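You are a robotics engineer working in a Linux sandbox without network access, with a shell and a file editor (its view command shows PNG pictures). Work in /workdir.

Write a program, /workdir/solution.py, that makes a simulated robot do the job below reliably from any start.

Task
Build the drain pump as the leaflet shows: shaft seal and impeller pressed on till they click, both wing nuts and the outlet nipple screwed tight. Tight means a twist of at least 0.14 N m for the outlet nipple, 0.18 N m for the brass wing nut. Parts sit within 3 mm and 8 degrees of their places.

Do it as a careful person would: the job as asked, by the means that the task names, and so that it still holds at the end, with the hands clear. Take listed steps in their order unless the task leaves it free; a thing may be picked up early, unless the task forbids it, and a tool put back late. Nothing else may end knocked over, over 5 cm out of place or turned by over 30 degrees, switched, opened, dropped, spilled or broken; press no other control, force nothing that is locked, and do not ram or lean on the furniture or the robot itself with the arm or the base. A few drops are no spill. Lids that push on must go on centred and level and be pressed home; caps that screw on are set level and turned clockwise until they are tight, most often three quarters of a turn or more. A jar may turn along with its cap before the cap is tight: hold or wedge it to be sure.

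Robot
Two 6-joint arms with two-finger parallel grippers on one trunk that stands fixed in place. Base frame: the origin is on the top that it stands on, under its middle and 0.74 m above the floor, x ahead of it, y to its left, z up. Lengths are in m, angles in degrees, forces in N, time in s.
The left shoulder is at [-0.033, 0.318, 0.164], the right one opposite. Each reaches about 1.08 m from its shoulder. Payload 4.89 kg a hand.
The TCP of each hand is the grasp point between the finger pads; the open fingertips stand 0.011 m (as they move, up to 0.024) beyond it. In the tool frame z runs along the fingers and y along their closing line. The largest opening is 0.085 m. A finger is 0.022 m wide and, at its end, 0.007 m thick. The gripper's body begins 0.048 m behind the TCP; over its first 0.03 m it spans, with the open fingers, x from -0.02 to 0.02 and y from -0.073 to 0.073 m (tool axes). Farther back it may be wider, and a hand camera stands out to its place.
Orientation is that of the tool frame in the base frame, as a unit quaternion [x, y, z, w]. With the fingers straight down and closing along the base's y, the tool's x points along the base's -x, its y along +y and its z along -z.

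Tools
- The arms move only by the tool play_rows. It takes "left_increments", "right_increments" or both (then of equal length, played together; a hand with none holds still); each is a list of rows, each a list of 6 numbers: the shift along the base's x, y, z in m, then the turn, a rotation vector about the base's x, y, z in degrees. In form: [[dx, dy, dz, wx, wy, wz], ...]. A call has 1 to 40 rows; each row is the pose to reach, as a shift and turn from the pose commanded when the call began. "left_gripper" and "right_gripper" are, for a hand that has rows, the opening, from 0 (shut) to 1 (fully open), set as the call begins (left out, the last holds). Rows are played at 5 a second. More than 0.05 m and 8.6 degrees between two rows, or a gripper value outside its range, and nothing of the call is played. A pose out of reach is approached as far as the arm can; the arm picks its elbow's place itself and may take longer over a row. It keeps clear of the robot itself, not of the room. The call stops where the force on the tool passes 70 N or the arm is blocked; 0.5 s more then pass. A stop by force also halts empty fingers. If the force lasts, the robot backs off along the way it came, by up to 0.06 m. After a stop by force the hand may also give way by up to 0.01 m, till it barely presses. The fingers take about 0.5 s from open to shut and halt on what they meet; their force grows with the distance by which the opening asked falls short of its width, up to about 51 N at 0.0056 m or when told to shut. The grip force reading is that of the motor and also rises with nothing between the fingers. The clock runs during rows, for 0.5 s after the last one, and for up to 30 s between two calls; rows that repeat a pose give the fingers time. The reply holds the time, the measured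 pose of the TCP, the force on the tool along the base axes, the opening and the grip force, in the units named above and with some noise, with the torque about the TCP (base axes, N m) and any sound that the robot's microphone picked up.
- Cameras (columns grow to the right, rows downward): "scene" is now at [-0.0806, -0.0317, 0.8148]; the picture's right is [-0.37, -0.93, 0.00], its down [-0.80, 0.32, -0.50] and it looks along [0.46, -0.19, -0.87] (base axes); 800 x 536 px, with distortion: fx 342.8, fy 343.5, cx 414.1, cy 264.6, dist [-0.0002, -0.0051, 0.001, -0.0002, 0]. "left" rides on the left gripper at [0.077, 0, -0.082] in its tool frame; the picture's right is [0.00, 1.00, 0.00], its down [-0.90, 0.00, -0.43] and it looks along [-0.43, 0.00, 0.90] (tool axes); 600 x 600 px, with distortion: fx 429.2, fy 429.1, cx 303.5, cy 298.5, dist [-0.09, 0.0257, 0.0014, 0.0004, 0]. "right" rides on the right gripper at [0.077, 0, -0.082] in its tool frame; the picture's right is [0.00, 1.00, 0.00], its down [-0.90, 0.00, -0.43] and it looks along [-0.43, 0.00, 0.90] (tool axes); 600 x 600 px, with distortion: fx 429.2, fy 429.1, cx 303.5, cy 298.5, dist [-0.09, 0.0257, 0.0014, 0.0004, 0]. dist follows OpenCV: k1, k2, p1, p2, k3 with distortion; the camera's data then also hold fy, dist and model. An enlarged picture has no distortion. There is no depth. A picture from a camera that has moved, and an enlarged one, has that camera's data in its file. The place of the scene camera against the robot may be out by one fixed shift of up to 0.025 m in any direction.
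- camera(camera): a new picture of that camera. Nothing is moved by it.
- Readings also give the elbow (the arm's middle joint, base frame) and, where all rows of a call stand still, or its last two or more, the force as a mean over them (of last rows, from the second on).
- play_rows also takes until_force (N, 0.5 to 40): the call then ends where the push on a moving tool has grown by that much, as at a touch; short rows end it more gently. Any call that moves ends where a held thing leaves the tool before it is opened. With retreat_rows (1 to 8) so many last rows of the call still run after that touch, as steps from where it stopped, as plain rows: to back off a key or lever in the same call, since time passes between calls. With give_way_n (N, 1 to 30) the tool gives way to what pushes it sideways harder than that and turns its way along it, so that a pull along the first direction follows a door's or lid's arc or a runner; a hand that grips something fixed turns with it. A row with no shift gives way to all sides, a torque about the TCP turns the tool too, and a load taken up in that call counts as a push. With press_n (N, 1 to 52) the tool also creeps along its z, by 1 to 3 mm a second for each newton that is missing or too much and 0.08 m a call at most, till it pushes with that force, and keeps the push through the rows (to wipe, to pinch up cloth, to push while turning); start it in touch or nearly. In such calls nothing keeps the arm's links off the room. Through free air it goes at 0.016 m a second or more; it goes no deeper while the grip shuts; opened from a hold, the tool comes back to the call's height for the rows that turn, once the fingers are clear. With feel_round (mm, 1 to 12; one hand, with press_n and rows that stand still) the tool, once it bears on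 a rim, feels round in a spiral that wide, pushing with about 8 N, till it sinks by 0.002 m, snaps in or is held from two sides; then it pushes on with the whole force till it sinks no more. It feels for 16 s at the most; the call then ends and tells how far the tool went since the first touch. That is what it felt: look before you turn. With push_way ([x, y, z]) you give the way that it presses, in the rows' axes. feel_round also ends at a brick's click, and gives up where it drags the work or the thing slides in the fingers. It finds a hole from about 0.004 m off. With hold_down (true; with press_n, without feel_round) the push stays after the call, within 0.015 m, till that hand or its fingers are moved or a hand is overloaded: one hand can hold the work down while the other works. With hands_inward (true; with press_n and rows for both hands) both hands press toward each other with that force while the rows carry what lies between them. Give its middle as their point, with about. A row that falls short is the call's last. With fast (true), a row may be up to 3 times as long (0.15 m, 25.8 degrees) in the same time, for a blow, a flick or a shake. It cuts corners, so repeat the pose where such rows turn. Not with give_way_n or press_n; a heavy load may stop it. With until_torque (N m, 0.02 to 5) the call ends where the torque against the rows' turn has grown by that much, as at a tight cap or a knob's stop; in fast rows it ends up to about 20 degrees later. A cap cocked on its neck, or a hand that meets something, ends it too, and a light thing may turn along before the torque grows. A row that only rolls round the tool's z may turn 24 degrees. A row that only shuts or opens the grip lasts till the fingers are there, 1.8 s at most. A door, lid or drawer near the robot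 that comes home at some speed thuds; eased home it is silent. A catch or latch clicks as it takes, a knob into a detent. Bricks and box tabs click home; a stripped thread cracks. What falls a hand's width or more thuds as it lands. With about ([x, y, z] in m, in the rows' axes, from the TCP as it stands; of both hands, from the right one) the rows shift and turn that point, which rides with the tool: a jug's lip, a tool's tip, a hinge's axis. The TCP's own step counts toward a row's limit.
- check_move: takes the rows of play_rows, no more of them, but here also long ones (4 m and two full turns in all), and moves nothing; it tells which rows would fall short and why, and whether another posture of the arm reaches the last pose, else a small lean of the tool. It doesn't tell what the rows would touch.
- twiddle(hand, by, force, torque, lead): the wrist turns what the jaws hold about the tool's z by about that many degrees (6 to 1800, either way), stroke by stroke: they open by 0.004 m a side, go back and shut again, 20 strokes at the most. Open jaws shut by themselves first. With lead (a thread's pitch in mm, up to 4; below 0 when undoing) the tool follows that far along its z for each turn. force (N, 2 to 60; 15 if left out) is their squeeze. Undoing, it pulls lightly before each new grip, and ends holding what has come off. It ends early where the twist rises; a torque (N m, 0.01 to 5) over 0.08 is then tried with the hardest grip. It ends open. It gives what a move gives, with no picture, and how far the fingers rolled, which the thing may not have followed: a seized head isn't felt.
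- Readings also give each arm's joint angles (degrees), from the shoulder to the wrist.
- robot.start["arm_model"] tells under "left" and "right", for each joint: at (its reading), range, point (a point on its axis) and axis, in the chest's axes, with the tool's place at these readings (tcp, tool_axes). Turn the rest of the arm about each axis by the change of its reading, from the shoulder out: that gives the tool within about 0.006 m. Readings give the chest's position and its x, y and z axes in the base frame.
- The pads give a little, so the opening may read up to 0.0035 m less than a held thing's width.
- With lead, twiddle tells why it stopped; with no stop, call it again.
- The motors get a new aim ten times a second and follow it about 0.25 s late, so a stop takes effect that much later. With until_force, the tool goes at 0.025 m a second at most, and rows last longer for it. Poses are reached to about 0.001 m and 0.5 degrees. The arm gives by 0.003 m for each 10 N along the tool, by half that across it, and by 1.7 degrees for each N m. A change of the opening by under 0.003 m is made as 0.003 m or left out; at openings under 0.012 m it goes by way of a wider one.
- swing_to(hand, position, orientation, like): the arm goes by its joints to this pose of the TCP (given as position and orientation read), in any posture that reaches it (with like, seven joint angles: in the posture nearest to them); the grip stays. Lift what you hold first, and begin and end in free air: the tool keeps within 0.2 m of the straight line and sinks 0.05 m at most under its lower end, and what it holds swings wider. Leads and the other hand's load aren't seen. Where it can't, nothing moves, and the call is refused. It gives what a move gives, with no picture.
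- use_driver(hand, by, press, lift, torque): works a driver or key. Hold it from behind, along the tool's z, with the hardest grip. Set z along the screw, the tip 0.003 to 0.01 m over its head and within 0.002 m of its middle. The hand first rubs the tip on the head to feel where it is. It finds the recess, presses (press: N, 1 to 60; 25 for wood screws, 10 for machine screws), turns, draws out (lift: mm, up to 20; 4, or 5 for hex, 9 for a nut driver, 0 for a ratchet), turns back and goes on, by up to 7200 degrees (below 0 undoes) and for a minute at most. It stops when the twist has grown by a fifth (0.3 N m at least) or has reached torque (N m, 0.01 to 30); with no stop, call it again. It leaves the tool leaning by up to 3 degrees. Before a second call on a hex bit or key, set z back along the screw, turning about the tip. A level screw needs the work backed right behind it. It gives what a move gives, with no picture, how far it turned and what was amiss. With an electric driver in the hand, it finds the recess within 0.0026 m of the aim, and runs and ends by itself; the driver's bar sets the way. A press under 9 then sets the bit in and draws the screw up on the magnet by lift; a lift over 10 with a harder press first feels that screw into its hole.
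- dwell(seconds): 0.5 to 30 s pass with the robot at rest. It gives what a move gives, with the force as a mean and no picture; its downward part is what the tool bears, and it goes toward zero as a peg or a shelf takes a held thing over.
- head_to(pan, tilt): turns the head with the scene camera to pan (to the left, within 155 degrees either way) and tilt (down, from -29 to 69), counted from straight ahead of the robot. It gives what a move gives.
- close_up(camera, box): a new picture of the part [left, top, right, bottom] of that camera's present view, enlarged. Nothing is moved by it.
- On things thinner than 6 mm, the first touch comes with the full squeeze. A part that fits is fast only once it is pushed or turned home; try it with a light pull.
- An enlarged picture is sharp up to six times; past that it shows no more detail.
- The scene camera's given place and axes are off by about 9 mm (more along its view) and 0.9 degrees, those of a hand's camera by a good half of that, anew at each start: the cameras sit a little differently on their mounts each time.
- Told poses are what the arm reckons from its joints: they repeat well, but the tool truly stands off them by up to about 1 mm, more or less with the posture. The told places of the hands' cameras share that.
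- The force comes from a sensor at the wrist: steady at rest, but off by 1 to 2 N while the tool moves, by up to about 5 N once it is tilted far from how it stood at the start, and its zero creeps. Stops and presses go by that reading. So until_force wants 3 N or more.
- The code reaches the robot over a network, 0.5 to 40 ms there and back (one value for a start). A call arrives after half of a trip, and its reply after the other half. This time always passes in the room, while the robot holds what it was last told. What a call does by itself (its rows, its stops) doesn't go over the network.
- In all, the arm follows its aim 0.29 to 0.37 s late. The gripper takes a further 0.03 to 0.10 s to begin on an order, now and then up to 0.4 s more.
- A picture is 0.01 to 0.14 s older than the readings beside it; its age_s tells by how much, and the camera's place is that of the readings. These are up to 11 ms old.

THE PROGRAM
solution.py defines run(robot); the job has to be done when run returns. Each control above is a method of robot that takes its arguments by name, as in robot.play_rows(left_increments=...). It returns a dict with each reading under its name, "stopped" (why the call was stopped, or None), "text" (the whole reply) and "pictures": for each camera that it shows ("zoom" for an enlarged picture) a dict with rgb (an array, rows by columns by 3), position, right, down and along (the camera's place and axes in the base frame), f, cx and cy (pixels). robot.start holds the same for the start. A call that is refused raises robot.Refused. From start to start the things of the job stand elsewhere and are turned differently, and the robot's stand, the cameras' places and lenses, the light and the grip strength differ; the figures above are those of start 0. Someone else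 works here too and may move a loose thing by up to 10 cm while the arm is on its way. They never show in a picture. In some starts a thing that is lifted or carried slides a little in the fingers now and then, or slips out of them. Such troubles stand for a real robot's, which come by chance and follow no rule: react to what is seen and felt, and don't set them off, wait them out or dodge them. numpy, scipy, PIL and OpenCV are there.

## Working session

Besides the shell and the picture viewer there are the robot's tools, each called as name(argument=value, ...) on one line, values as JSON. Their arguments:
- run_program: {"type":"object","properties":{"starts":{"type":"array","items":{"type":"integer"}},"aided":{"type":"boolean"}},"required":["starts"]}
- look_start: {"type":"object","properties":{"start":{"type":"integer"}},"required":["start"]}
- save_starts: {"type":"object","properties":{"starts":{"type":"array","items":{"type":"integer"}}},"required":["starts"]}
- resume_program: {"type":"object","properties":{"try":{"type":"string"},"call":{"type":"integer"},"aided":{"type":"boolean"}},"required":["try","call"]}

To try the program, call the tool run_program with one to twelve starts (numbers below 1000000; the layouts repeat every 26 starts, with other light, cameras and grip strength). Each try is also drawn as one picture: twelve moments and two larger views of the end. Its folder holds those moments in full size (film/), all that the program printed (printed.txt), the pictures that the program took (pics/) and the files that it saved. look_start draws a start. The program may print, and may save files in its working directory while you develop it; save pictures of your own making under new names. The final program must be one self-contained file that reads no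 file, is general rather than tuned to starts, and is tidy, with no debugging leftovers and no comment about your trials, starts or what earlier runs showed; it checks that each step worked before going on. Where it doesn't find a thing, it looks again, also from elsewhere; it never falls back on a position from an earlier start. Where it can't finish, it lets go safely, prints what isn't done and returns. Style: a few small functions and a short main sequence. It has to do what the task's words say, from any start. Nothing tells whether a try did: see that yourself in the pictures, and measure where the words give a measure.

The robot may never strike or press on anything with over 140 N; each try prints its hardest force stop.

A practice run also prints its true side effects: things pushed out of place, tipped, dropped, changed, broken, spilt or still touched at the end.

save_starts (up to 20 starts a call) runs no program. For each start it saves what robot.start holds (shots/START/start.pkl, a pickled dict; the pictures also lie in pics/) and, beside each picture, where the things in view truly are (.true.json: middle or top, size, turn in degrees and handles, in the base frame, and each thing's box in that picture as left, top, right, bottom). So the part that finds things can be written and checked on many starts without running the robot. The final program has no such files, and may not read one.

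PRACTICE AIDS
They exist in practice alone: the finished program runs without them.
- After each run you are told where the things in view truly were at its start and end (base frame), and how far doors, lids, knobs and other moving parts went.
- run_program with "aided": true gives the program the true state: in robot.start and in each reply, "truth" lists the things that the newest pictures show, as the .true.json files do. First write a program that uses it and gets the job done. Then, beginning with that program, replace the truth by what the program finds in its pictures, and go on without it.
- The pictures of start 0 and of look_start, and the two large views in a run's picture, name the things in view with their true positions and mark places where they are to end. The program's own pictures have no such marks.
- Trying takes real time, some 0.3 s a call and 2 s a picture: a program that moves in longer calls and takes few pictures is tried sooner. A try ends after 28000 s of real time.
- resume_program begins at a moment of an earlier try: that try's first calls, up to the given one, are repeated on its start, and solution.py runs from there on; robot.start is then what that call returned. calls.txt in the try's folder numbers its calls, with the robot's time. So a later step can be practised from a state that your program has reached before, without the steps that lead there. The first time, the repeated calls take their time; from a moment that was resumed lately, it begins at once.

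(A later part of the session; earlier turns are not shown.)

```bash
cd /workdir; cat src/x_dbg.py src/y.py src/z.py; cat dev/fake.py dev/fks.sh dev/st.py dev/ed.py
```

```text
import pickle,time,traceback
def overlay(view,*things,name=None):
    im=np.clip((view.rgb/255.)**0.7*255,0,255).astype(np.uint8).copy()
    for t in things:
        for u in view.outline(t)[1]: cv2.circle(im,(int(u[0]*8),int(u[1]*8)),8,(255,0,255),-1,cv2.LINE_AA,3)
    if name: cv2.imwrite(name+'.jpg',im[...,::-1])
    return im
def P(pose): return '(%.1f %.1f %.1f | %.1f lean %.1f)'%(*(pose[:3,3]*1000),heading(pose),min(lean(pose),180-lean(pose)))
class Spy:
    def __init__(s,r): s.r=r; s.start=r.start; s.Refused=r.Refused; s.truth=r.start.get('truth',[]); s.n=0; s.t=0; s.pics=0
    def __getattr__(s,k):
        def f(**a):
            o=getattr(s.r,k)(**a); s.n+=1; s.t=o.get('clock',s.t); s.pics+=k=='close_up'
            if o.get('pictures') and 'truth' in o: s.truth=o['truth']
            return o
        return f
def say(arm,tag):
    r=arm.reply; s=r['text']; i=s.lower().find('heard')
    print('  %-9s #%d t=%.0f %s w=%.1f g=%.0f F=%s T=%s %s %s'%(tag,arm.robot.n,r['clock'],P(arm.pose),arm.width*1000,arm.reading('grip_force'),arm.reading('wrist_force'),arm.reading('ft_torque'),(r['stopped'] or '')[:100],s[i:i+60].split('\n')[0] if i>=0 else ''))
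def inventory(bench):
    for t in bench.things: print('   inv',t.name,P(t.pose),'doubt %.3f score %.2f'%(t.doubt,t.score))

import os,sys
RESUME=None
VERBOSE=True
def _wrap(name,show):
    f=globals()[name]
    def g(*a,**k):
        o=f(*a,**k); s=show(o,*a,**k)
        if s: print(s)
        return o
    globals()[name]=g
_S={'n':0}
def _shot(view,*things,tag=''):
    _S['n']+=1; n='o%03d_%s'%(_S['n'],tag); overlay(view,*things,name=n)
    pickle.dump(([dict({k:x for k,x in v.__dict__.items() if k not in('rgb','tones','fields','screens')},screens=[_flat(t,{}) for t in v.screens]) for v in _S['fit'][0]],_flat(things[0],{})),open(n+'.pkl','wb')); return n
_look=Bench.look
def look(self,*a):
    v=_look(self,*a); v.call=self.robot.n-_S.get('base',0); _S['view']=v; return v
Bench.look=look
_fit=fit
def fit(views,thing,*a,**k):
    o=_fit(views,thing,*a,**k); _S['share']=o; _S['fit']=(views,thing.at(thing.pose)); return o
def _last(tag):
    v,t=_S['fit']; return '%s share %.2f %s'%(P(t.pose),_S['share'],_shot(v[0] if tag=='pump' else v[-1],t,tag=tag))
def _accepted(o,thing,twin):
    v=_S['fit'][0]; _S['fit']=(v,twin); _S['share']=twin.score
    return '   track %s %s %s'%(thing.name,o,_last('pump' if len(v)==2 and thing.name=='motor' else thing.name))
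_wrap('accept',_accepted)
_wrap('measure_hold',lambda o,b,arm:'   holds %s %s %s hold %s'%(arm.held.name,o,_last('held'),P(inv(arm.hold)@DOWN)))
def _red(o,b):
    _S['fit']=([_S['view']],Thing(KINDS['ring'],on_pump(b,RING_SEAT))); _S['share']=o; return '   red '+_last('red')
_wrap('red_on_seat',_red)
_wrap('align',lambda o,views,thing:'   align %s %d views %s mount %s'%(thing.name,len(views),_last('cal'),np.round(views[0].mount*[1e3,1e3,1e3,1,1,1],2)))
_play=Arm.play
def play(self,rows,width=None,**o):
    r=_play(self,rows,width,**o); st=[f.name for f in traceback.extract_stack()[:-1] if f.name not in('shift','line','lift','play','g','<lambda>','<genexpr>')]
    if VERBOSE and st[-1] not in ('grip','upward_force') and (st[-1] not in('follow','travel') or r): say(self,self.hand[0]+':'+st[-1][:9])
    return r
Arm.play=play
_attempt=attempt
_wrap('enter',lambda o,b,t:'   seen %s %s doubt %.3f score %.2f'%(t.name,P(t.pose),t.doubt,t.score) if t.name=='motor' or t.doubt<.02 and _S.get('k',0)>1 else None)
_expect=Arm.expect
def expect(self,goal):
    try: _expect(self,goal)
    except Trouble: print('   MISS',P(goal),self.joints,self.reply['text'][:420]); raise
Arm.expect=expect
def _state(bench):
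    d=dict(bench.__dict__); d.pop('robot'); d['builder'],d['helper']=({k:v for k,v in a.__dict__.items() if k!='robot'} for a in (bench.builder,bench.helper))
    for a in ('builder','helper'): d[a]['reply']={k:v for k,v in d[a]['reply'].items() if k!='pictures'}
    return d
class _Pk(pickle.Pickler):
    def persistent_id(s,o): return o.__name__ if isinstance(o,type) and o in (Thing,Shape,Kind) else None
    def reducer_override(s,o): return NotImplemented
def _flat(o,memo):
    if id(o) in memo: return memo[id(o)]
    if isinstance(o,Kind): return ('@Kind',[_flat(x,memo) for x in o])
    if isinstance(o,(Thing,Shape)):
        memo[id(o)]=r=['@'+type(o).__name__,{}]; r[1].update({k:_flat(v,memo) for k,v in o.__dict__.items()}); return r
    if isinstance(o,dict): return {k:_flat(v,memo) for k,v in o.items()}
    if isinstance(o,list): return [_flat(v,memo) for v in o]
    return o
def _unflat(o,memo):
    if id(o) in memo: return memo[id(o)]
    if isinstance(o,tuple) and len(o)==2 and isinstance(o[0],str) and o[0]=='@Kind':
        v=[_unflat(x,memo) for x in o[1]]; k=KINDS[v[0]]
        if len(v[1].edges)==len(k.shape.edges) and len(v[1].solids)==len(k.shape.solids): return k
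        return k._replace(shape=v[1],circles=v[3],skin=v[4],tint=GREY if tuple(v[5])==GREY else v[5])
    if isinstance(o,list) and o and isinstance(o[0],str) and o[0][:1]=='@':
        memo[id(o)]=r=object.__new__({'@Thing':Thing,'@Shape':Shape}[o[0]]); r.__dict__.update({k:_unflat(v,memo) for k,v in o[1].items()}); return r
    if isinstance(o,dict): return {k:_unflat(v,memo) for k,v in o.items()}
    if isinstance(o,list): return [_unflat(v,memo) for v in o]
    return o
def attempt(bench,step,*d):
    k=_S['k']=_S.get('k',-1)+1
    if RESUME and k<RESUME[1]: return
    if RESUME and k==RESUME[1]:
        import glob
        s=_unflat(pickle.load(open(glob.glob('/workdir/runs/%s*/state%02d.pkl'%RESUME)[0],'rb')),{}); bench.robot.n=s.pop('n')
        for a in ('builder','helper'): getattr(bench,a).__dict__.update(s.pop(a))
        bench.__dict__.update(s)
    else:
        if k: bench.builder.play(np.zeros((1,6)))
        pickle.dump(_flat(dict(_state(bench),n=bench.robot.n),{}),open('state%02d.pkl'%k,'wb'))
    print('STEP %d %s call %d t=%.0f cpu=%.0f'%(k,STEPS[k][0],bench.robot.n,bench.robot.t,time.process_time()))
    def w(bench,*d):
        try: return step(bench,*d)
        except Trouble as e:
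            _S.setdefault('troubles',[]).append('%d:%s'%(k,e)); print('TROUBLE',e,[f.name for f in traceback.extract_tb(e.__traceback__)][1:]); raise
    _attempt(bench,w,*d)
    if k==1: inventory(bench)
_run=run
def run(robot):
    robot=Spy(robot); out=sys.stdout; sys.stdout=open('log.txt','w',buffering=1)
    try: _run(robot)
    except Exception: _S.setdefault('troubles',[]).append('CRASH '+traceback.format_exc()[-700:]); traceback.print_exc(file=sys.stdout)
    sys.stdout=out
    print(*[l.strip()[:200] for l in open('log.txt') if l.startswith('Gave')],'END t=%.0f pics=%d cpu=%.0f'%(robot.t,robot.pics,time.process_time()),_S.get('troubles',''))
_wrap('go',lambda o,b,plan,*a:'GO done')
_travel=travel
def travel(bench,arm,goal,width=None):
    print('TRAVEL',arm.hand,arm.joints,'->',joints_for(arm.hand,goal).round(),turn_range(bench,arm),[(t.name,t.doubt) for t in bench.things]); 
    try: _travel(bench,arm,goal,width)
    finally: print(arm.joints)
def run(robot,_r=run):
    global STEPS,RESUME
    RESUME=('030_start34',1)
    STEPS=STEPS[:RESUME[1]+1]
    def attempt_once(bench,step,*d): return step(bench,*d)
    globals()['_attempt']=attempt_once
    _r(robot); print(open('log.txt').read()[:1500])
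"""Kinematic stand-in for the robot, with truth-based perception: tests the planning only."""
import sys,time,pickle,traceback,numpy as np
sys.path.insert(0,'/workdir/dev')
from data import *
from scipy.spatial.transform import Rotation as Rot
MODS='a_geo b_shapes c_see d_kin e_arm f_plan g_find h_hand i_build'.split()
def simulate(s,seed=0,verbose=False):
    g=lib(*MODS); G=type('G',(),g); frame=g['frame']; inv=np.linalg.inv; rng=np.random.default_rng(seed)
    st=pickle.load(open(f'/workdir/shots/{s}/start.pkl','rb'))
    T=[g['Thing'](g['KINDS'][t['name'].split()[-1]],tpose(g,t)) for t in L[s]]
    if not any(t.name=='leaflet' for t in T): T.append(g['Thing'](g['KINDS']['leaflet'],frame((-.174,.079,0),(0,0,85))))
    for t in T: t.mounted=False
    log=[]
    class R:
        Refused=type('Refused',(Exception,),{})
        def __init__(r):
            r.start=st; r.q={h:np.delete(np.array(st[h+'_joint angles'],float),2) for h in ('left','right')}
            r.pose={h:frame(st[h+'_position'])@frame(turn=Rot.from_quat(st[h+'_orientation']).as_rotvec(degrees=True)) for h in r.q}
            r.w={h:.085 for h in r.q}; r.held={h:None for h in r.q}; r.t=0; r.pan=0; r.worst={}; r.pics=0; r.fz=0; r.calls=0; r.step=''; r.turns={h:[999,-999] for h in r.q}
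        def reply(r,text=''):
            o={'stopped':None,'text':text,'clock':r.t}
            for h in r.q:
                o.update({h+'_position':r.pose[h][:3,3].round(4),h+'_orientation':Rot.from_matrix(r.pose[h][:3,:3]).as_quat(),h+'_width':r.w[h],h+'_joint angles':np.insert(r.q[h],2,0),
                  h+'_wrist_force':[0,0,r.fz],h+'_ft_torque':[0,0,1.0*(r.held[h] is not None)],h+'_grip_force':0})
            return o
        def check(r,h):
            o='left' if h=='right' else 'right'; held=r.held[h]
            B=g['body'](h,r.q[h],r.w[h],held[0].at(held[1]).balls if held else g['NOTHING'])[0]
            def note(k,v):
                if v<r.worst.get(k,(9,))[0]: r.worst[k]=(round(float(v),3),r.step,round(r.t))
            note(h+'-arm',g['ball_gaps'](B,g['body'](o,r.q[o],r.w[o])[0]).min()); note(h+'-mast',g['ball_gaps'](B,g['MAST']).min())
            r.turns[h]=[min(r.turns[h][0],round(r.q[h][0])),max(r.turns[h][1],round(r.q[h][0]))]
            for t in T:
                if any(x and x[0] is t for x in r.held.values()): continue
                gaps=g['thing_gaps'](t,B); near=g['apart'](t.pose,r.pose[h])<(.125 if t.mounted or t.name in('motor','board') else .06) and t.name!='leaflet'
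                note(h+'-'+t.name,gaps[6:58 if near else None].min())
        def play_rows(r,**k):
            h='left' if 'left_increments' in k else 'right'; rows=np.array(k[h+'_increments']); assert 1<=len(rows)<=40,len(rows); r.calls+=1
            if h+'_gripper' in k:
                w=k[h+'_gripper']*.085
                if r.held[h] and w>r.w[h]+.003:
                    t=r.held[h][0]; r.held[h]=None; t.pose=g['upright'](t.pose)
                    if t.pose[2,3]<.03: t.pose[2,3]=0; log.append('put %s %s by %s'%(t.name,t.pose[:2,3].round(2),h))
                    else:
                        t.mounted=True; t.pose[2,3]={'ring':.0655,'ball':.096,'seal':.071,'impeller':.083,'housing':.0712}.get(t.name,t.pose[2,3])
                if not r.held[h]:
                    r.w[h]=w
                    for t in T:
                        gr=g['THREADS'][t.name].grip if t.mounted and t.name in g['THREADS'] else g['GRIPS'].get(t.name)
                        if gr and w<gr.width*.001:
                            p=(inv(t.pose)@r.pose[h]@frame((0,0,g['fingertips'](gr.width*.001))))[:3,3]*1000
                            if abs(np.hypot(*p[:2])-gr.aside)<7 and abs(p[2]-gr.tips)<(4 if t.name=='motor' else 9) and (not t.mounted or t.name in('nut','nipple')):
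                                r.held[h]=(t,inv(r.pose[h])@t.pose); r.w[h]=gr.width*.001
                                if not t.mounted: log.append('take %s by %s tilt %.0f'%(t.name,h,180-g['lean'](r.pose[h])))
            p0=r.pose[h]; prev=p0; r.fz=-5 if abs(rows[-1][2]-.0025)<1e-6 else r.fz if not rows.any() else 0
            for row in rows:
                p=g['displaced'](p0,row); d=g['difference'](prev,p)
                pure=np.linalg.norm(d[:3])<1e-6 and np.linalg.norm(np.cross(d[3:],p[:3,2]))<.5
                assert np.linalg.norm(d[:3])<=.05 and np.linalg.norm(d[3:])<=(24 if pure else 8.6),('row too long',d)
                q=g['joints_for'](h,p)[0]
                if abs(r.q[h][1]+83)<25 and abs(r.q[h][0])>150: q=r.q[h]
                assert np.isfinite(q).all(),('unreachable',h,r.step,r.q[h].round(),p[:3,3])
                assert abs(q-r.q[h]).max()<30,('jump',h,r.step,q.round(),r.q[h].round())
                r.q[h]=q; r.pose[h]=prev=p; r.t+=.2
                if r.held[h]: r.held[h][0].pose=p@r.held[h][1]
                r.check(h)
            r.t+=.5
            return r.reply('heard: snap' if 'press_n' in k else '')
        def swing_to(r,hand,position,orientation,like):
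            r.q[hand]=np.delete(like,2); r.pose[hand]=g['links'](hand,r.q[hand])[-1][0]; r.t+=4; return r.reply()
        def head_to(r,pan,tilt): r.pan=pan; r.t+=2; return r.reply()
        def close_up(r,camera,box):
            r.pics+=1
            if camera=='scene':
                a,b=np.radians(r.pan),np.radians(69); al=np.array([np.cos(a)*np.cos(b),np.sin(a)*np.cos(b),-np.sin(b)]); ri=np.array([np.sin(a),-np.cos(a),0])
                pos=np.array([-.14,0,.82])+.06*np.array([np.cos(a),np.sin(a),0]); f,cx,cy,W=343,414,265,800
            else:
                P=r.pose[camera]; pos=g['carry'](P,g['CAMERA']); al=P[:3,:3]@g['SIGHT']; ri=P[:3,1]; f,cx,cy,W=429,300,300,600
            k=W/(box[2]-box[0])
            return {'pictures':{'zoom':dict(rgb=np.zeros((int(k*(box[3]-box[1])),W,3),np.uint8),f=f*k,cx=(cx-box[0])*k,cy=(cy-box[1])*k,position=pos,right=ri,down=np.cross(al,ri),along=al)}}
    robot=R()
    def visible(view,t):
        keep=view.screens; view.screens=[x for x in T if x.name=='leaflet' and x is not t]
        v=view.shows(g['carry'](t.pose,t.shape.edges[:,:3])).mean(); view.screens=keep; return v
    def noisy(view,t):
        e=.02 if view.tool is None else .004
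        return g['Thing'](t.kind,frame((*rng.normal(0,e,2),0))@t.pose,score=.7)
    g['sightings']=lambda view,kind,area:[noisy(view,t) for t in T if t.name==kind.name and not t.mounted and t.pose[2,3]<.03 and visible(view,t)>.75 and (t.pose[:2,3]>area[0]).all() and (t.pose[:2,3]<area[1]).all() and not(view.tool is None and t.name in('nut','seal','ball','board') and rng.random()<.4)]
    g['leaflet_in']=lambda view,guess=None:next((noisy(view,t) for t in T if t.name=='leaflet' and visible(view,t)>.3),None)
    def track(views,thing,reach,turns=(0,),freedom=None):
        t=min((t for t in T if t.name==thing.name),key=lambda t:g['apart'](t.pose,thing.pose))
        if t.mounted: return True
        if g['apart'](t.pose,thing.pose)>reach+.004 or max(visible(v,t) for v in views)<.2: log.append('UNSEEN %s %.2f'%(t.name,visible(views[-1],t))); return False
        thing.pose,thing.doubt=t.pose.copy(),.002; return True
    g['track']=g['locate']=track
    g['align']=lambda views,thing:(log.append('cal on %s %d views, vis %s'%(thing.name,len(views),round(min(visible(v,next(t for t in T if t.name==thing.name)) for v in views),1))),track(views,thing,.05))[1]*1.
    g['measure_hold']=lambda bench,arm:robot.held[arm.hand] is not None
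    g['tinted']=lambda *a:True; g['red_on_seat']=lambda b:1.*any(t.name=='ring' and t.mounted for t in T)
    att=g['attempt']
    def attempt(bench,step,*d):
        def wrapped(bench,*d):
            robot.step=step.__name__+str(d[:1] if d and isinstance(d[0],str) else '')
            try: step(bench,*d)
            except g['Trouble'] as e: log.append('TROUBLE %s: %s'%(robot.step,e)); raise
            if step.__name__ in('find_parts','stand_motor'): log.append('%s t=%.0f'%(robot.step,robot.t))
        robot.bench=bench
        return att(bench,wrapped,*d)
    g['attempt']=attempt; g['print']=lambda *a:log.append(' '.join(map(str,a))[:110])
    t0=time.process_time()
    try: g['run'](robot)
    except Exception as e: log.append('CRASH '+traceback.format_exc()[-900:])
    m=next(t for t in L[s] if 'motor' in t['name'])['centre']
    print(f'L{s} t={robot.t:.0f} pics={robot.pics} cpu={time.process_time()-t0:.0f} motor {m[:2]} r={np.hypot(m[0]-.06,m[1]+.42):.2f} turns {robot.turns}',{k:v for k,v in robot.worst.items() if v[0]<(.02 if 'arm' in k else .004)})
    print('    '+'; '.join(l for l in log if verbose or not (l.startswith('take') and l.endswith('right tilt 0') and 'motor' not in l)),flush=True)
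    return g,robot,T
if __name__=='__main__':
    for s in map(int,sys.argv[1:]): simulate(s)
cd /workdir; sh dev/fk.sh "$@" > fake/all.txt 2>&1
python3 - <<'P'
import re
t=open('/workdir/fake/all.txt').read()
for b in re.split(r'(?m)^(?=L\d+ )',t)[1:]:
    h=b.split('\n')[0]; print(' '.join(h.split()[:4]),h[h.rfind('} {')+2:],'|',' '.join('%s:%s%s'%(n,a[0],x) for n,a,x in re.findall(r'take (\w+) by (\w+) tilt (\d+)',b)),'|',*sorted(set(re.findall(r'(?:TROUBLE|Gave|CRASH)[^;\n]{0,70}',b))), b[-300:] if 'CRASH' in b else '')
P
"""load('030_start29',2) -> g, bench  (offline replay of planning and vision)"""
import sys,glob,pickle,json,numpy as np,cv2
sys.path.insert(0,'/workdir/dev')
from data import *
np.set_printoptions(precision=3,suppress=True,linewidth=170)
g=lib(*'a_geo b_shapes c_see d_kin e_arm f_plan g_find h_hand i_build x_dbg'.split())
y=open('/workdir/src/y.py').read(); exec(y[y.index('def _unflat'):y.index('def attempt')],g)
G=type('G',(),g)
def folder(run): return glob.glob('/workdir/runs/%s'%run)[0]
def load(run,k):
    s=g['_unflat'](pickle.load(open(folder(run)+'/state%02d.pkl'%k,'rb')),{}); s.pop('n')
    R=type('R',(),dict(start=s['builder']['reply']))(); b=g['Bench'](R)
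    for a in ('builder','helper'): getattr(b,a).__dict__.update(s.pop(a))
    b.__dict__.update(s); return b
def shot(run,n):
    f=glob.glob(folder(run)+'/o%03d_*.pkl'%n)[0]; vs,t=pickle.load(open(f,'rb')); out=[]
    for d in vs:
        v=object.__new__(g['View']); v.__dict__.update(d); v.screens=[g['_unflat'](x,{}) for x in d['screens']]; v.fields={}
        v.rgb=cv2.imread(pic(run,d['call']))[...,::-1].copy()
        v.tones=np.sqrt(cv2.GaussianBlur(v.rgb.astype(np.float32),(0,0),1.0)+4); out.append(v)
    return out,g['_unflat'](t,{})
def pic(run,call):
    C=[int(l.split()[0]) for l in open(folder(run)+'/calls.txt') if 'close_up' in l]
    F=sorted(glob.glob(folder(run)+'/pics/*_zoom.png'),key=lambda f:int(f.split('/')[-1].split('_')[0]))
    return F[C.index(call)-len(C)]
def sub(p,*pairs):
    p='/workdir/src/'+p; s=open(p).read()
    for a,b in pairs:
        assert s.count(a)==1,(p,s.count(a),a); s=s.replace(a,b)
    open(p,'w').write(s)
def cut(p,a,b,new):
    p='/workdir/src/'+p; s=open(p).read(); i=s.index(a); j=s.index(b,i) if b else len(s)
    open(p,'w').write(s[:i]+new+s[j:])
```

```bash
cd /workdir; cp -r src src_bak_035; for s in 39 40 48; do echo == $s; awk '/^STEP 13/,/^STEP 14/' runs/035_start$s/log.txt | grep -E "tighten|STEP" | awk '{print $1,$2,$7,$8,$9,$10,$(NF-3),$(NF-2),$(NF-1),$NF}' | cut -c1-110 | head -50; done | head -120
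```

```text
== 39
STEP 13 call 324 t=540 cpu=35 call 324 t=540 cpu=35
r:tighten #335 | -69.6 lean 0.2) T=[ 0.06 0.29 -0.02]
r:tighten #336 | -73.6 lean 0.1) 19.8] T=[-0.01 0.17 0.04]
r:tighten #337 | -93.7 lean 0.1) 20.4] T=[-0.02 0.18 0.05]
r:tighten #338 | -113.5 lean 0.1) ] T=[0.11 0.24 0.05]
r:tighten #339 | -133.5 lean 0.2) 19.7] T=[0.01 0.23 0.03]
r:tighten #340 | -153.3 lean 0.2) 20.3] T=[0.01 0.19 0.05]
r:tighten #341 | -173.5 lean 0.3) 20.2] T=[0.02 0.2 0.05]
r:tighten #342 | 166.4 lean 0.1) 17.5] T=[-0.04 0.23 0.04]
r:tighten #343 | 166.4 lean 0.1) 17.6] T=[-0.02 0.29 0.04]
r:tighten #344 | 166.4 lean 0.1) 0.9] T=[0.02 0.13 0.03]
r:tighten #356 | -73.9 lean 0.5) 21.1] T=[0.03 0.25 0.01]
r:tighten #357 | -77.9 lean 0.5) 20.9] T=[-0.1 0.24 0.04]
r:tighten #358 | -98.0 lean 0.6) 20.3] T=[-0.06 0.22 0.03]
r:tighten #359 | -117.7 lean 0.5) 19.8] T=[-0.04 0.2 0.06]
r:tighten #360 | -137.7 lean 0.5) 16.7] T=[0.04 0.34 0.05]
r:tighten #361 | -157.9 lean 0.3) ] T=[0.16 0.13 0.05]
r:tighten #362 | -177.8 lean 0.4) ] T=[0. 0.19 0.05]
r:tighten #363 | 162.1 lean 0.2) 17.5] T=[-0.05 0.11 0.05]
r:tighten #364 | 162.1 lean 0.2) 17.6] T=[-0.07 0.09 0.04]
r:tighten #365 | 162.1 lean 0.2) 0.1] T=[0.03 0.05 0.04]
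r:tighten #378 | -13.7 lean 0.3) T=[0.02 0.33 0. ]
r:tighten #379 | -17.6 lean 0.3) ] T=[-0.04 0.24 0.03]
r:tighten #380 | -37.3 lean 0.4) 19.5] T=[0.05 0.26 0.05]
r:tighten #381 | -57.6 lean 0.5) 20.4] T=[-0.1 0.29 0.05]
r:tighten #382 | -77.5 lean 0.3) 20.3] T=[0.05 0.32 0.05]
r:tighten #383 | -97.4 lean 0.5) 17.7] T=[0.02 0.22 0.05]
r:tighten #384 | -117.4 lean 0.3) 18.2] T=[0.01 0.19 0.04]
r:tighten #385 | -137.5 lean 0.1) 17.6] T=[-0.08 0.26 0.04]
r:tighten #386 | -137.5 lean 0.1) 17.6] T=[-0.09 0.26 0.05]
r:tighten #387 | -137.5 lean 0.1) -0.5] T=[-0.04 0.14 0.04]
r:tighten #399 | -17.1 lean 0.3) 20.1] T=[-0.07 0.23 0.06]
r:tighten #400 | -20.8 lean 0.3) 20.3] T=[-0.14 0.17 0.05]
r:tighten #401 | -40.9 lean 0.4) 20.2] T=[-0.12 0.22 0.05]
r:tighten #402 | -61.1 lean 0.3) 19.6] T=[-0.1 0.32 0.05]
r:tighten #403 | -80.9 lean 0.3) 20.6] T=[-0.04 0.29 0.04]
r:tighten #404 | -100.7 lean 0.4) 17.6] T=[-0.04 0.24 0.05]
r:tighten #405 | -120.7 lean 0.4) 17.6] T=[-0.04 0.21 0.05]
r:tighten #406 | -140.8 lean 0.3) ] T=[-0.02 0.21 0.05]
r:tighten #407 | -140.8 lean 0.3) 17.1] T=[-0.02 0.22 0.04]
r:tighten #408 | -141.0 lean 0.4) -0.3] T=[0.1 0.07 0.05]
r:tighten #420 | -137.2 lean 0.1) T=[ 0.01 0.25 -0.02]
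r:tighten #421 | -141.2 lean 0.1) 19.6] T=[-0.02 0.3 0.04]
r:tighten #422 | -160.9 lean 0.3) 19.3] T=[0. 0.26 0.05]
r:tighten #423 | 179.2 lean 0.3) 19.6] T=[-0.05 0.24 0.06]
r:tighten #424 | 159.4 lean 0.2) 19.2] T=[0.03 0.45 0.17]
r:tighten #425 | 149.7 lean 0.1) 20.2] T=[0.02 0.24 0.27]
r:tighten #426 | 145.8 lean 0.1) 19.6] T=[0.01 0.21 0.31]
r:tighten #427 | 146.0 lean 0.1) 19.6] T=[-0.04 0.14 0.15]
r:tighten #428 | 146.0 lean 0.1) -0.1] T=[0.04 0.01 0.09]
== 40
STEP 13 call 306 t=495 cpu=29 call 306 t=495 cpu=29
r:tighten #317 | -118.6 lean 0.1) T=[ 0.07 0.09 -0.03]
r:tighten #318 | -122.5 lean 0.2) T=[ 0.01 0.09 -0.02]
r:tighten #319 | -142.4 lean 0.1) T=[0.02 0.1 0. ]
r:tighten #320 | -162.4 lean 0.1) T=[ 0.04 0.13 -0.01]
r:tighten #321 | 177.6 lean 0.2) T=[0.04 0.05 0. ]
r:tighten #322 | 157.7 lean 0.2) 18.2] T=[0.11 0.08 0.01]
r:tighten #323 | 138.1 lean 0.3) T=[ 0.05 0.09 -0.01]
r:tighten #324 | 117.7 lean 0.3) 17.3] T=[0.11 0.14 0.02]
r:tighten #325 | 117.7 lean 0.3) 17.8] T=[0.09 0.13 0.01]
r:tighten #326 | 117.7 lean 0.1) -0.8] T=[0.02 0.03 0.01]
r:tighten #338 | -109.0 lean 0.2) T=[ 0.11 0.09 -0.06]
r:tighten #339 | -112.8 lean 0.3) T=[ 0.03 0.05 -0.02]
r:tighten #340 | -132.9 lean 0.3) T=[0.07 0.1 0. ]
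r:tighten #341 | -152.9 lean 0.3) T=[0.1 0.04 0. ]
r:tighten #342 | -172.9 lean 0.4) ] T=[0.04 0.06 0.01]
r:tighten #343 | 167.3 lean 0.4) ] T=[0.06 0.02 0.01]
r:tighten #344 | 147.4 lean 0.3) 19.3] T=[0.06 0.07 0.01]
r:tighten #345 | 127.7 lean 0.3) 19.4] T=[0.08 0.06 0.01]
r:tighten #346 | 127.7 lean 0.3) 19.2] T=[0.11 0.07 0.01]
r:tighten #347 | 127.5 lean 0.3) T=[-0.04 -0.06 0. ]
r:tighten #360 | -61.3 lean 0.3) T=[ 0.08 0.12 -0.04]
r:tighten #361 | -65.3 lean 0.3) 18.5] T=[0.08 0.13 0.01]
r:tighten #362 | -85.3 lean 0.3) 18.1] T=[0.07 0.13 0.01]
r:tighten #363 | -105.1 lean 0.3) T=[0.14 0.06 0. ]
r:tighten #364 | -125.2 lean 0.3) T=[0.09 0.11 0. ]
r:tighten #365 | -145.4 lean 0.4) 15.6] T=[0.05 0.07 0.02]
r:tighten #366 | -165.3 lean 0.4) 15.8] T=[0.11 0.18 0.01]
r:tighten #367 | 174.7 lean 0.4) T=[ 0.06 0.12 -0.01]
r:tighten #368 | 174.7 lean 0.4) T=[ 0.05 0.1 -0.01]
r:tighten #369 | 174.7 lean 0.4) -0.4] T=[-0.01 -0.01 -0.02]
r:tighten #381 | -51.4 lean 0.4) T=[ 0.07 0.17 -0.02]
r:tighten #382 | -55.0 lean 0.3) T=[ 0.06 0.1 -0.01]
r:tighten #383 | -75.2 lean 0.3) T=[ 0.07 0.09 -0.01]
r:tighten #384 | -95.3 lean 0.2) T=[0.16 0.04 0. ]
r:tighten #385 | -115.2 lean 0.2) 18.7] T=[0.09 0.08 0.01]
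r:tighten #386 | -135.2 lean 0.2) T=[0.13 0.07 0. ]
r:tighten #387 | -155.0 lean 0.3) 18.6] T=[0.1 0.13 0.01]
r:tighten #388 | -175.1 lean 0.3) T=[0.03 0.07 0. ]
r:tighten #389 | -175.1 lean 0.3) T=[ 0.03 0.08 -0.01]
r:tighten #390 | -175.1 lean 0.3) T=[-0.05 0.02 0. ]
r:tighten #402 | 173.5 lean 0.2) T=[ 0.09 0.09 -0.01]
r:tighten #403 | 169.7 lean 0.2) 15.3] T=[0.1 0.14 0.02]
r:tighten #404 | 149.6 lean 0.1) 15.7] T=[0.07 0.15 0.01]
r:tighten #405 | 129.7 lean 0.1) 15.5] T=[0.09 0.11 0.03]
r:tighten #406 | 110.1 lean 0.1) 15.8] T=[0.13 0.04 0.11]
r:tighten #407 | 97.5 lean 0.2) 15.7] T=[0.19 0.11 0.19]
r:tighten #408 | 92.4 lean 0.2) ] T=[0.05 0.12 0.25]
r:tighten #409 | 92.6 lean 0.2) 15.6] T=[0.21 0.09 0.08]
r:tighten #410 | 92.6 lean 0.1) -0.3] T=[0.21 0.06 0.08]
== 48
STEP 13 call 354 t=606 cpu=42 call 354 t=606 cpu=42
r:tighten #365 | -110.5 lean 0.2) T=[0.05 0.13 0. ]
r:tighten #366 | -114.1 lean 0.2) 20.8] T=[0.01 0.02 0.03]
r:tighten #367 | -133.9 lean 0.3) T=[0.09 0.08 0. ]
r:tighten #368 | -154.0 lean 0.3) 20.8] T=[0.02 0.11 0.02]
r:tighten #369 | -174.0 lean 0.3) 19.9] T=[0.02 0.15 0.02]
r:tighten #370 | 165.8 lean 0.2) 18.3] T=[0.08 0.12 0.03]
r:tighten #371 | 145.7 lean 0.1) 17.8] T=[-0.01 -0.02 0.02]
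r:tighten #372 | 125.7 lean 0.2) 17.9] T=[0. 0.03 0.03]
r:tighten #373 | 125.7 lean 0.2) 17.3] T=[0.03 0.03 0.01]
r:tighten #374 | 125.6 lean 0.1) T=[ 0. -0.06 0.02]
r:tighten #386 | -101.2 lean 0.2) T=[ 0.05 0.11 -0.02]
r:tighten #387 | -104.8 lean 0.2) 20.2] T=[0.03 0.17 0.03]
r:tighten #388 | -124.7 lean 0.1) ] T=[0.01 0.13 0.04]
r:tighten #389 | -143.4 lean 0.1) 20.7] T=[0.05 0.09 0.03]
r:tighten #390 | -163.3 lean 0.3) 20.8] T=[0.12 0.24 0.03]
r:tighten #391 | 176.9 lean 0.1) 20.2] T=[0.09 0.14 0.03]
```

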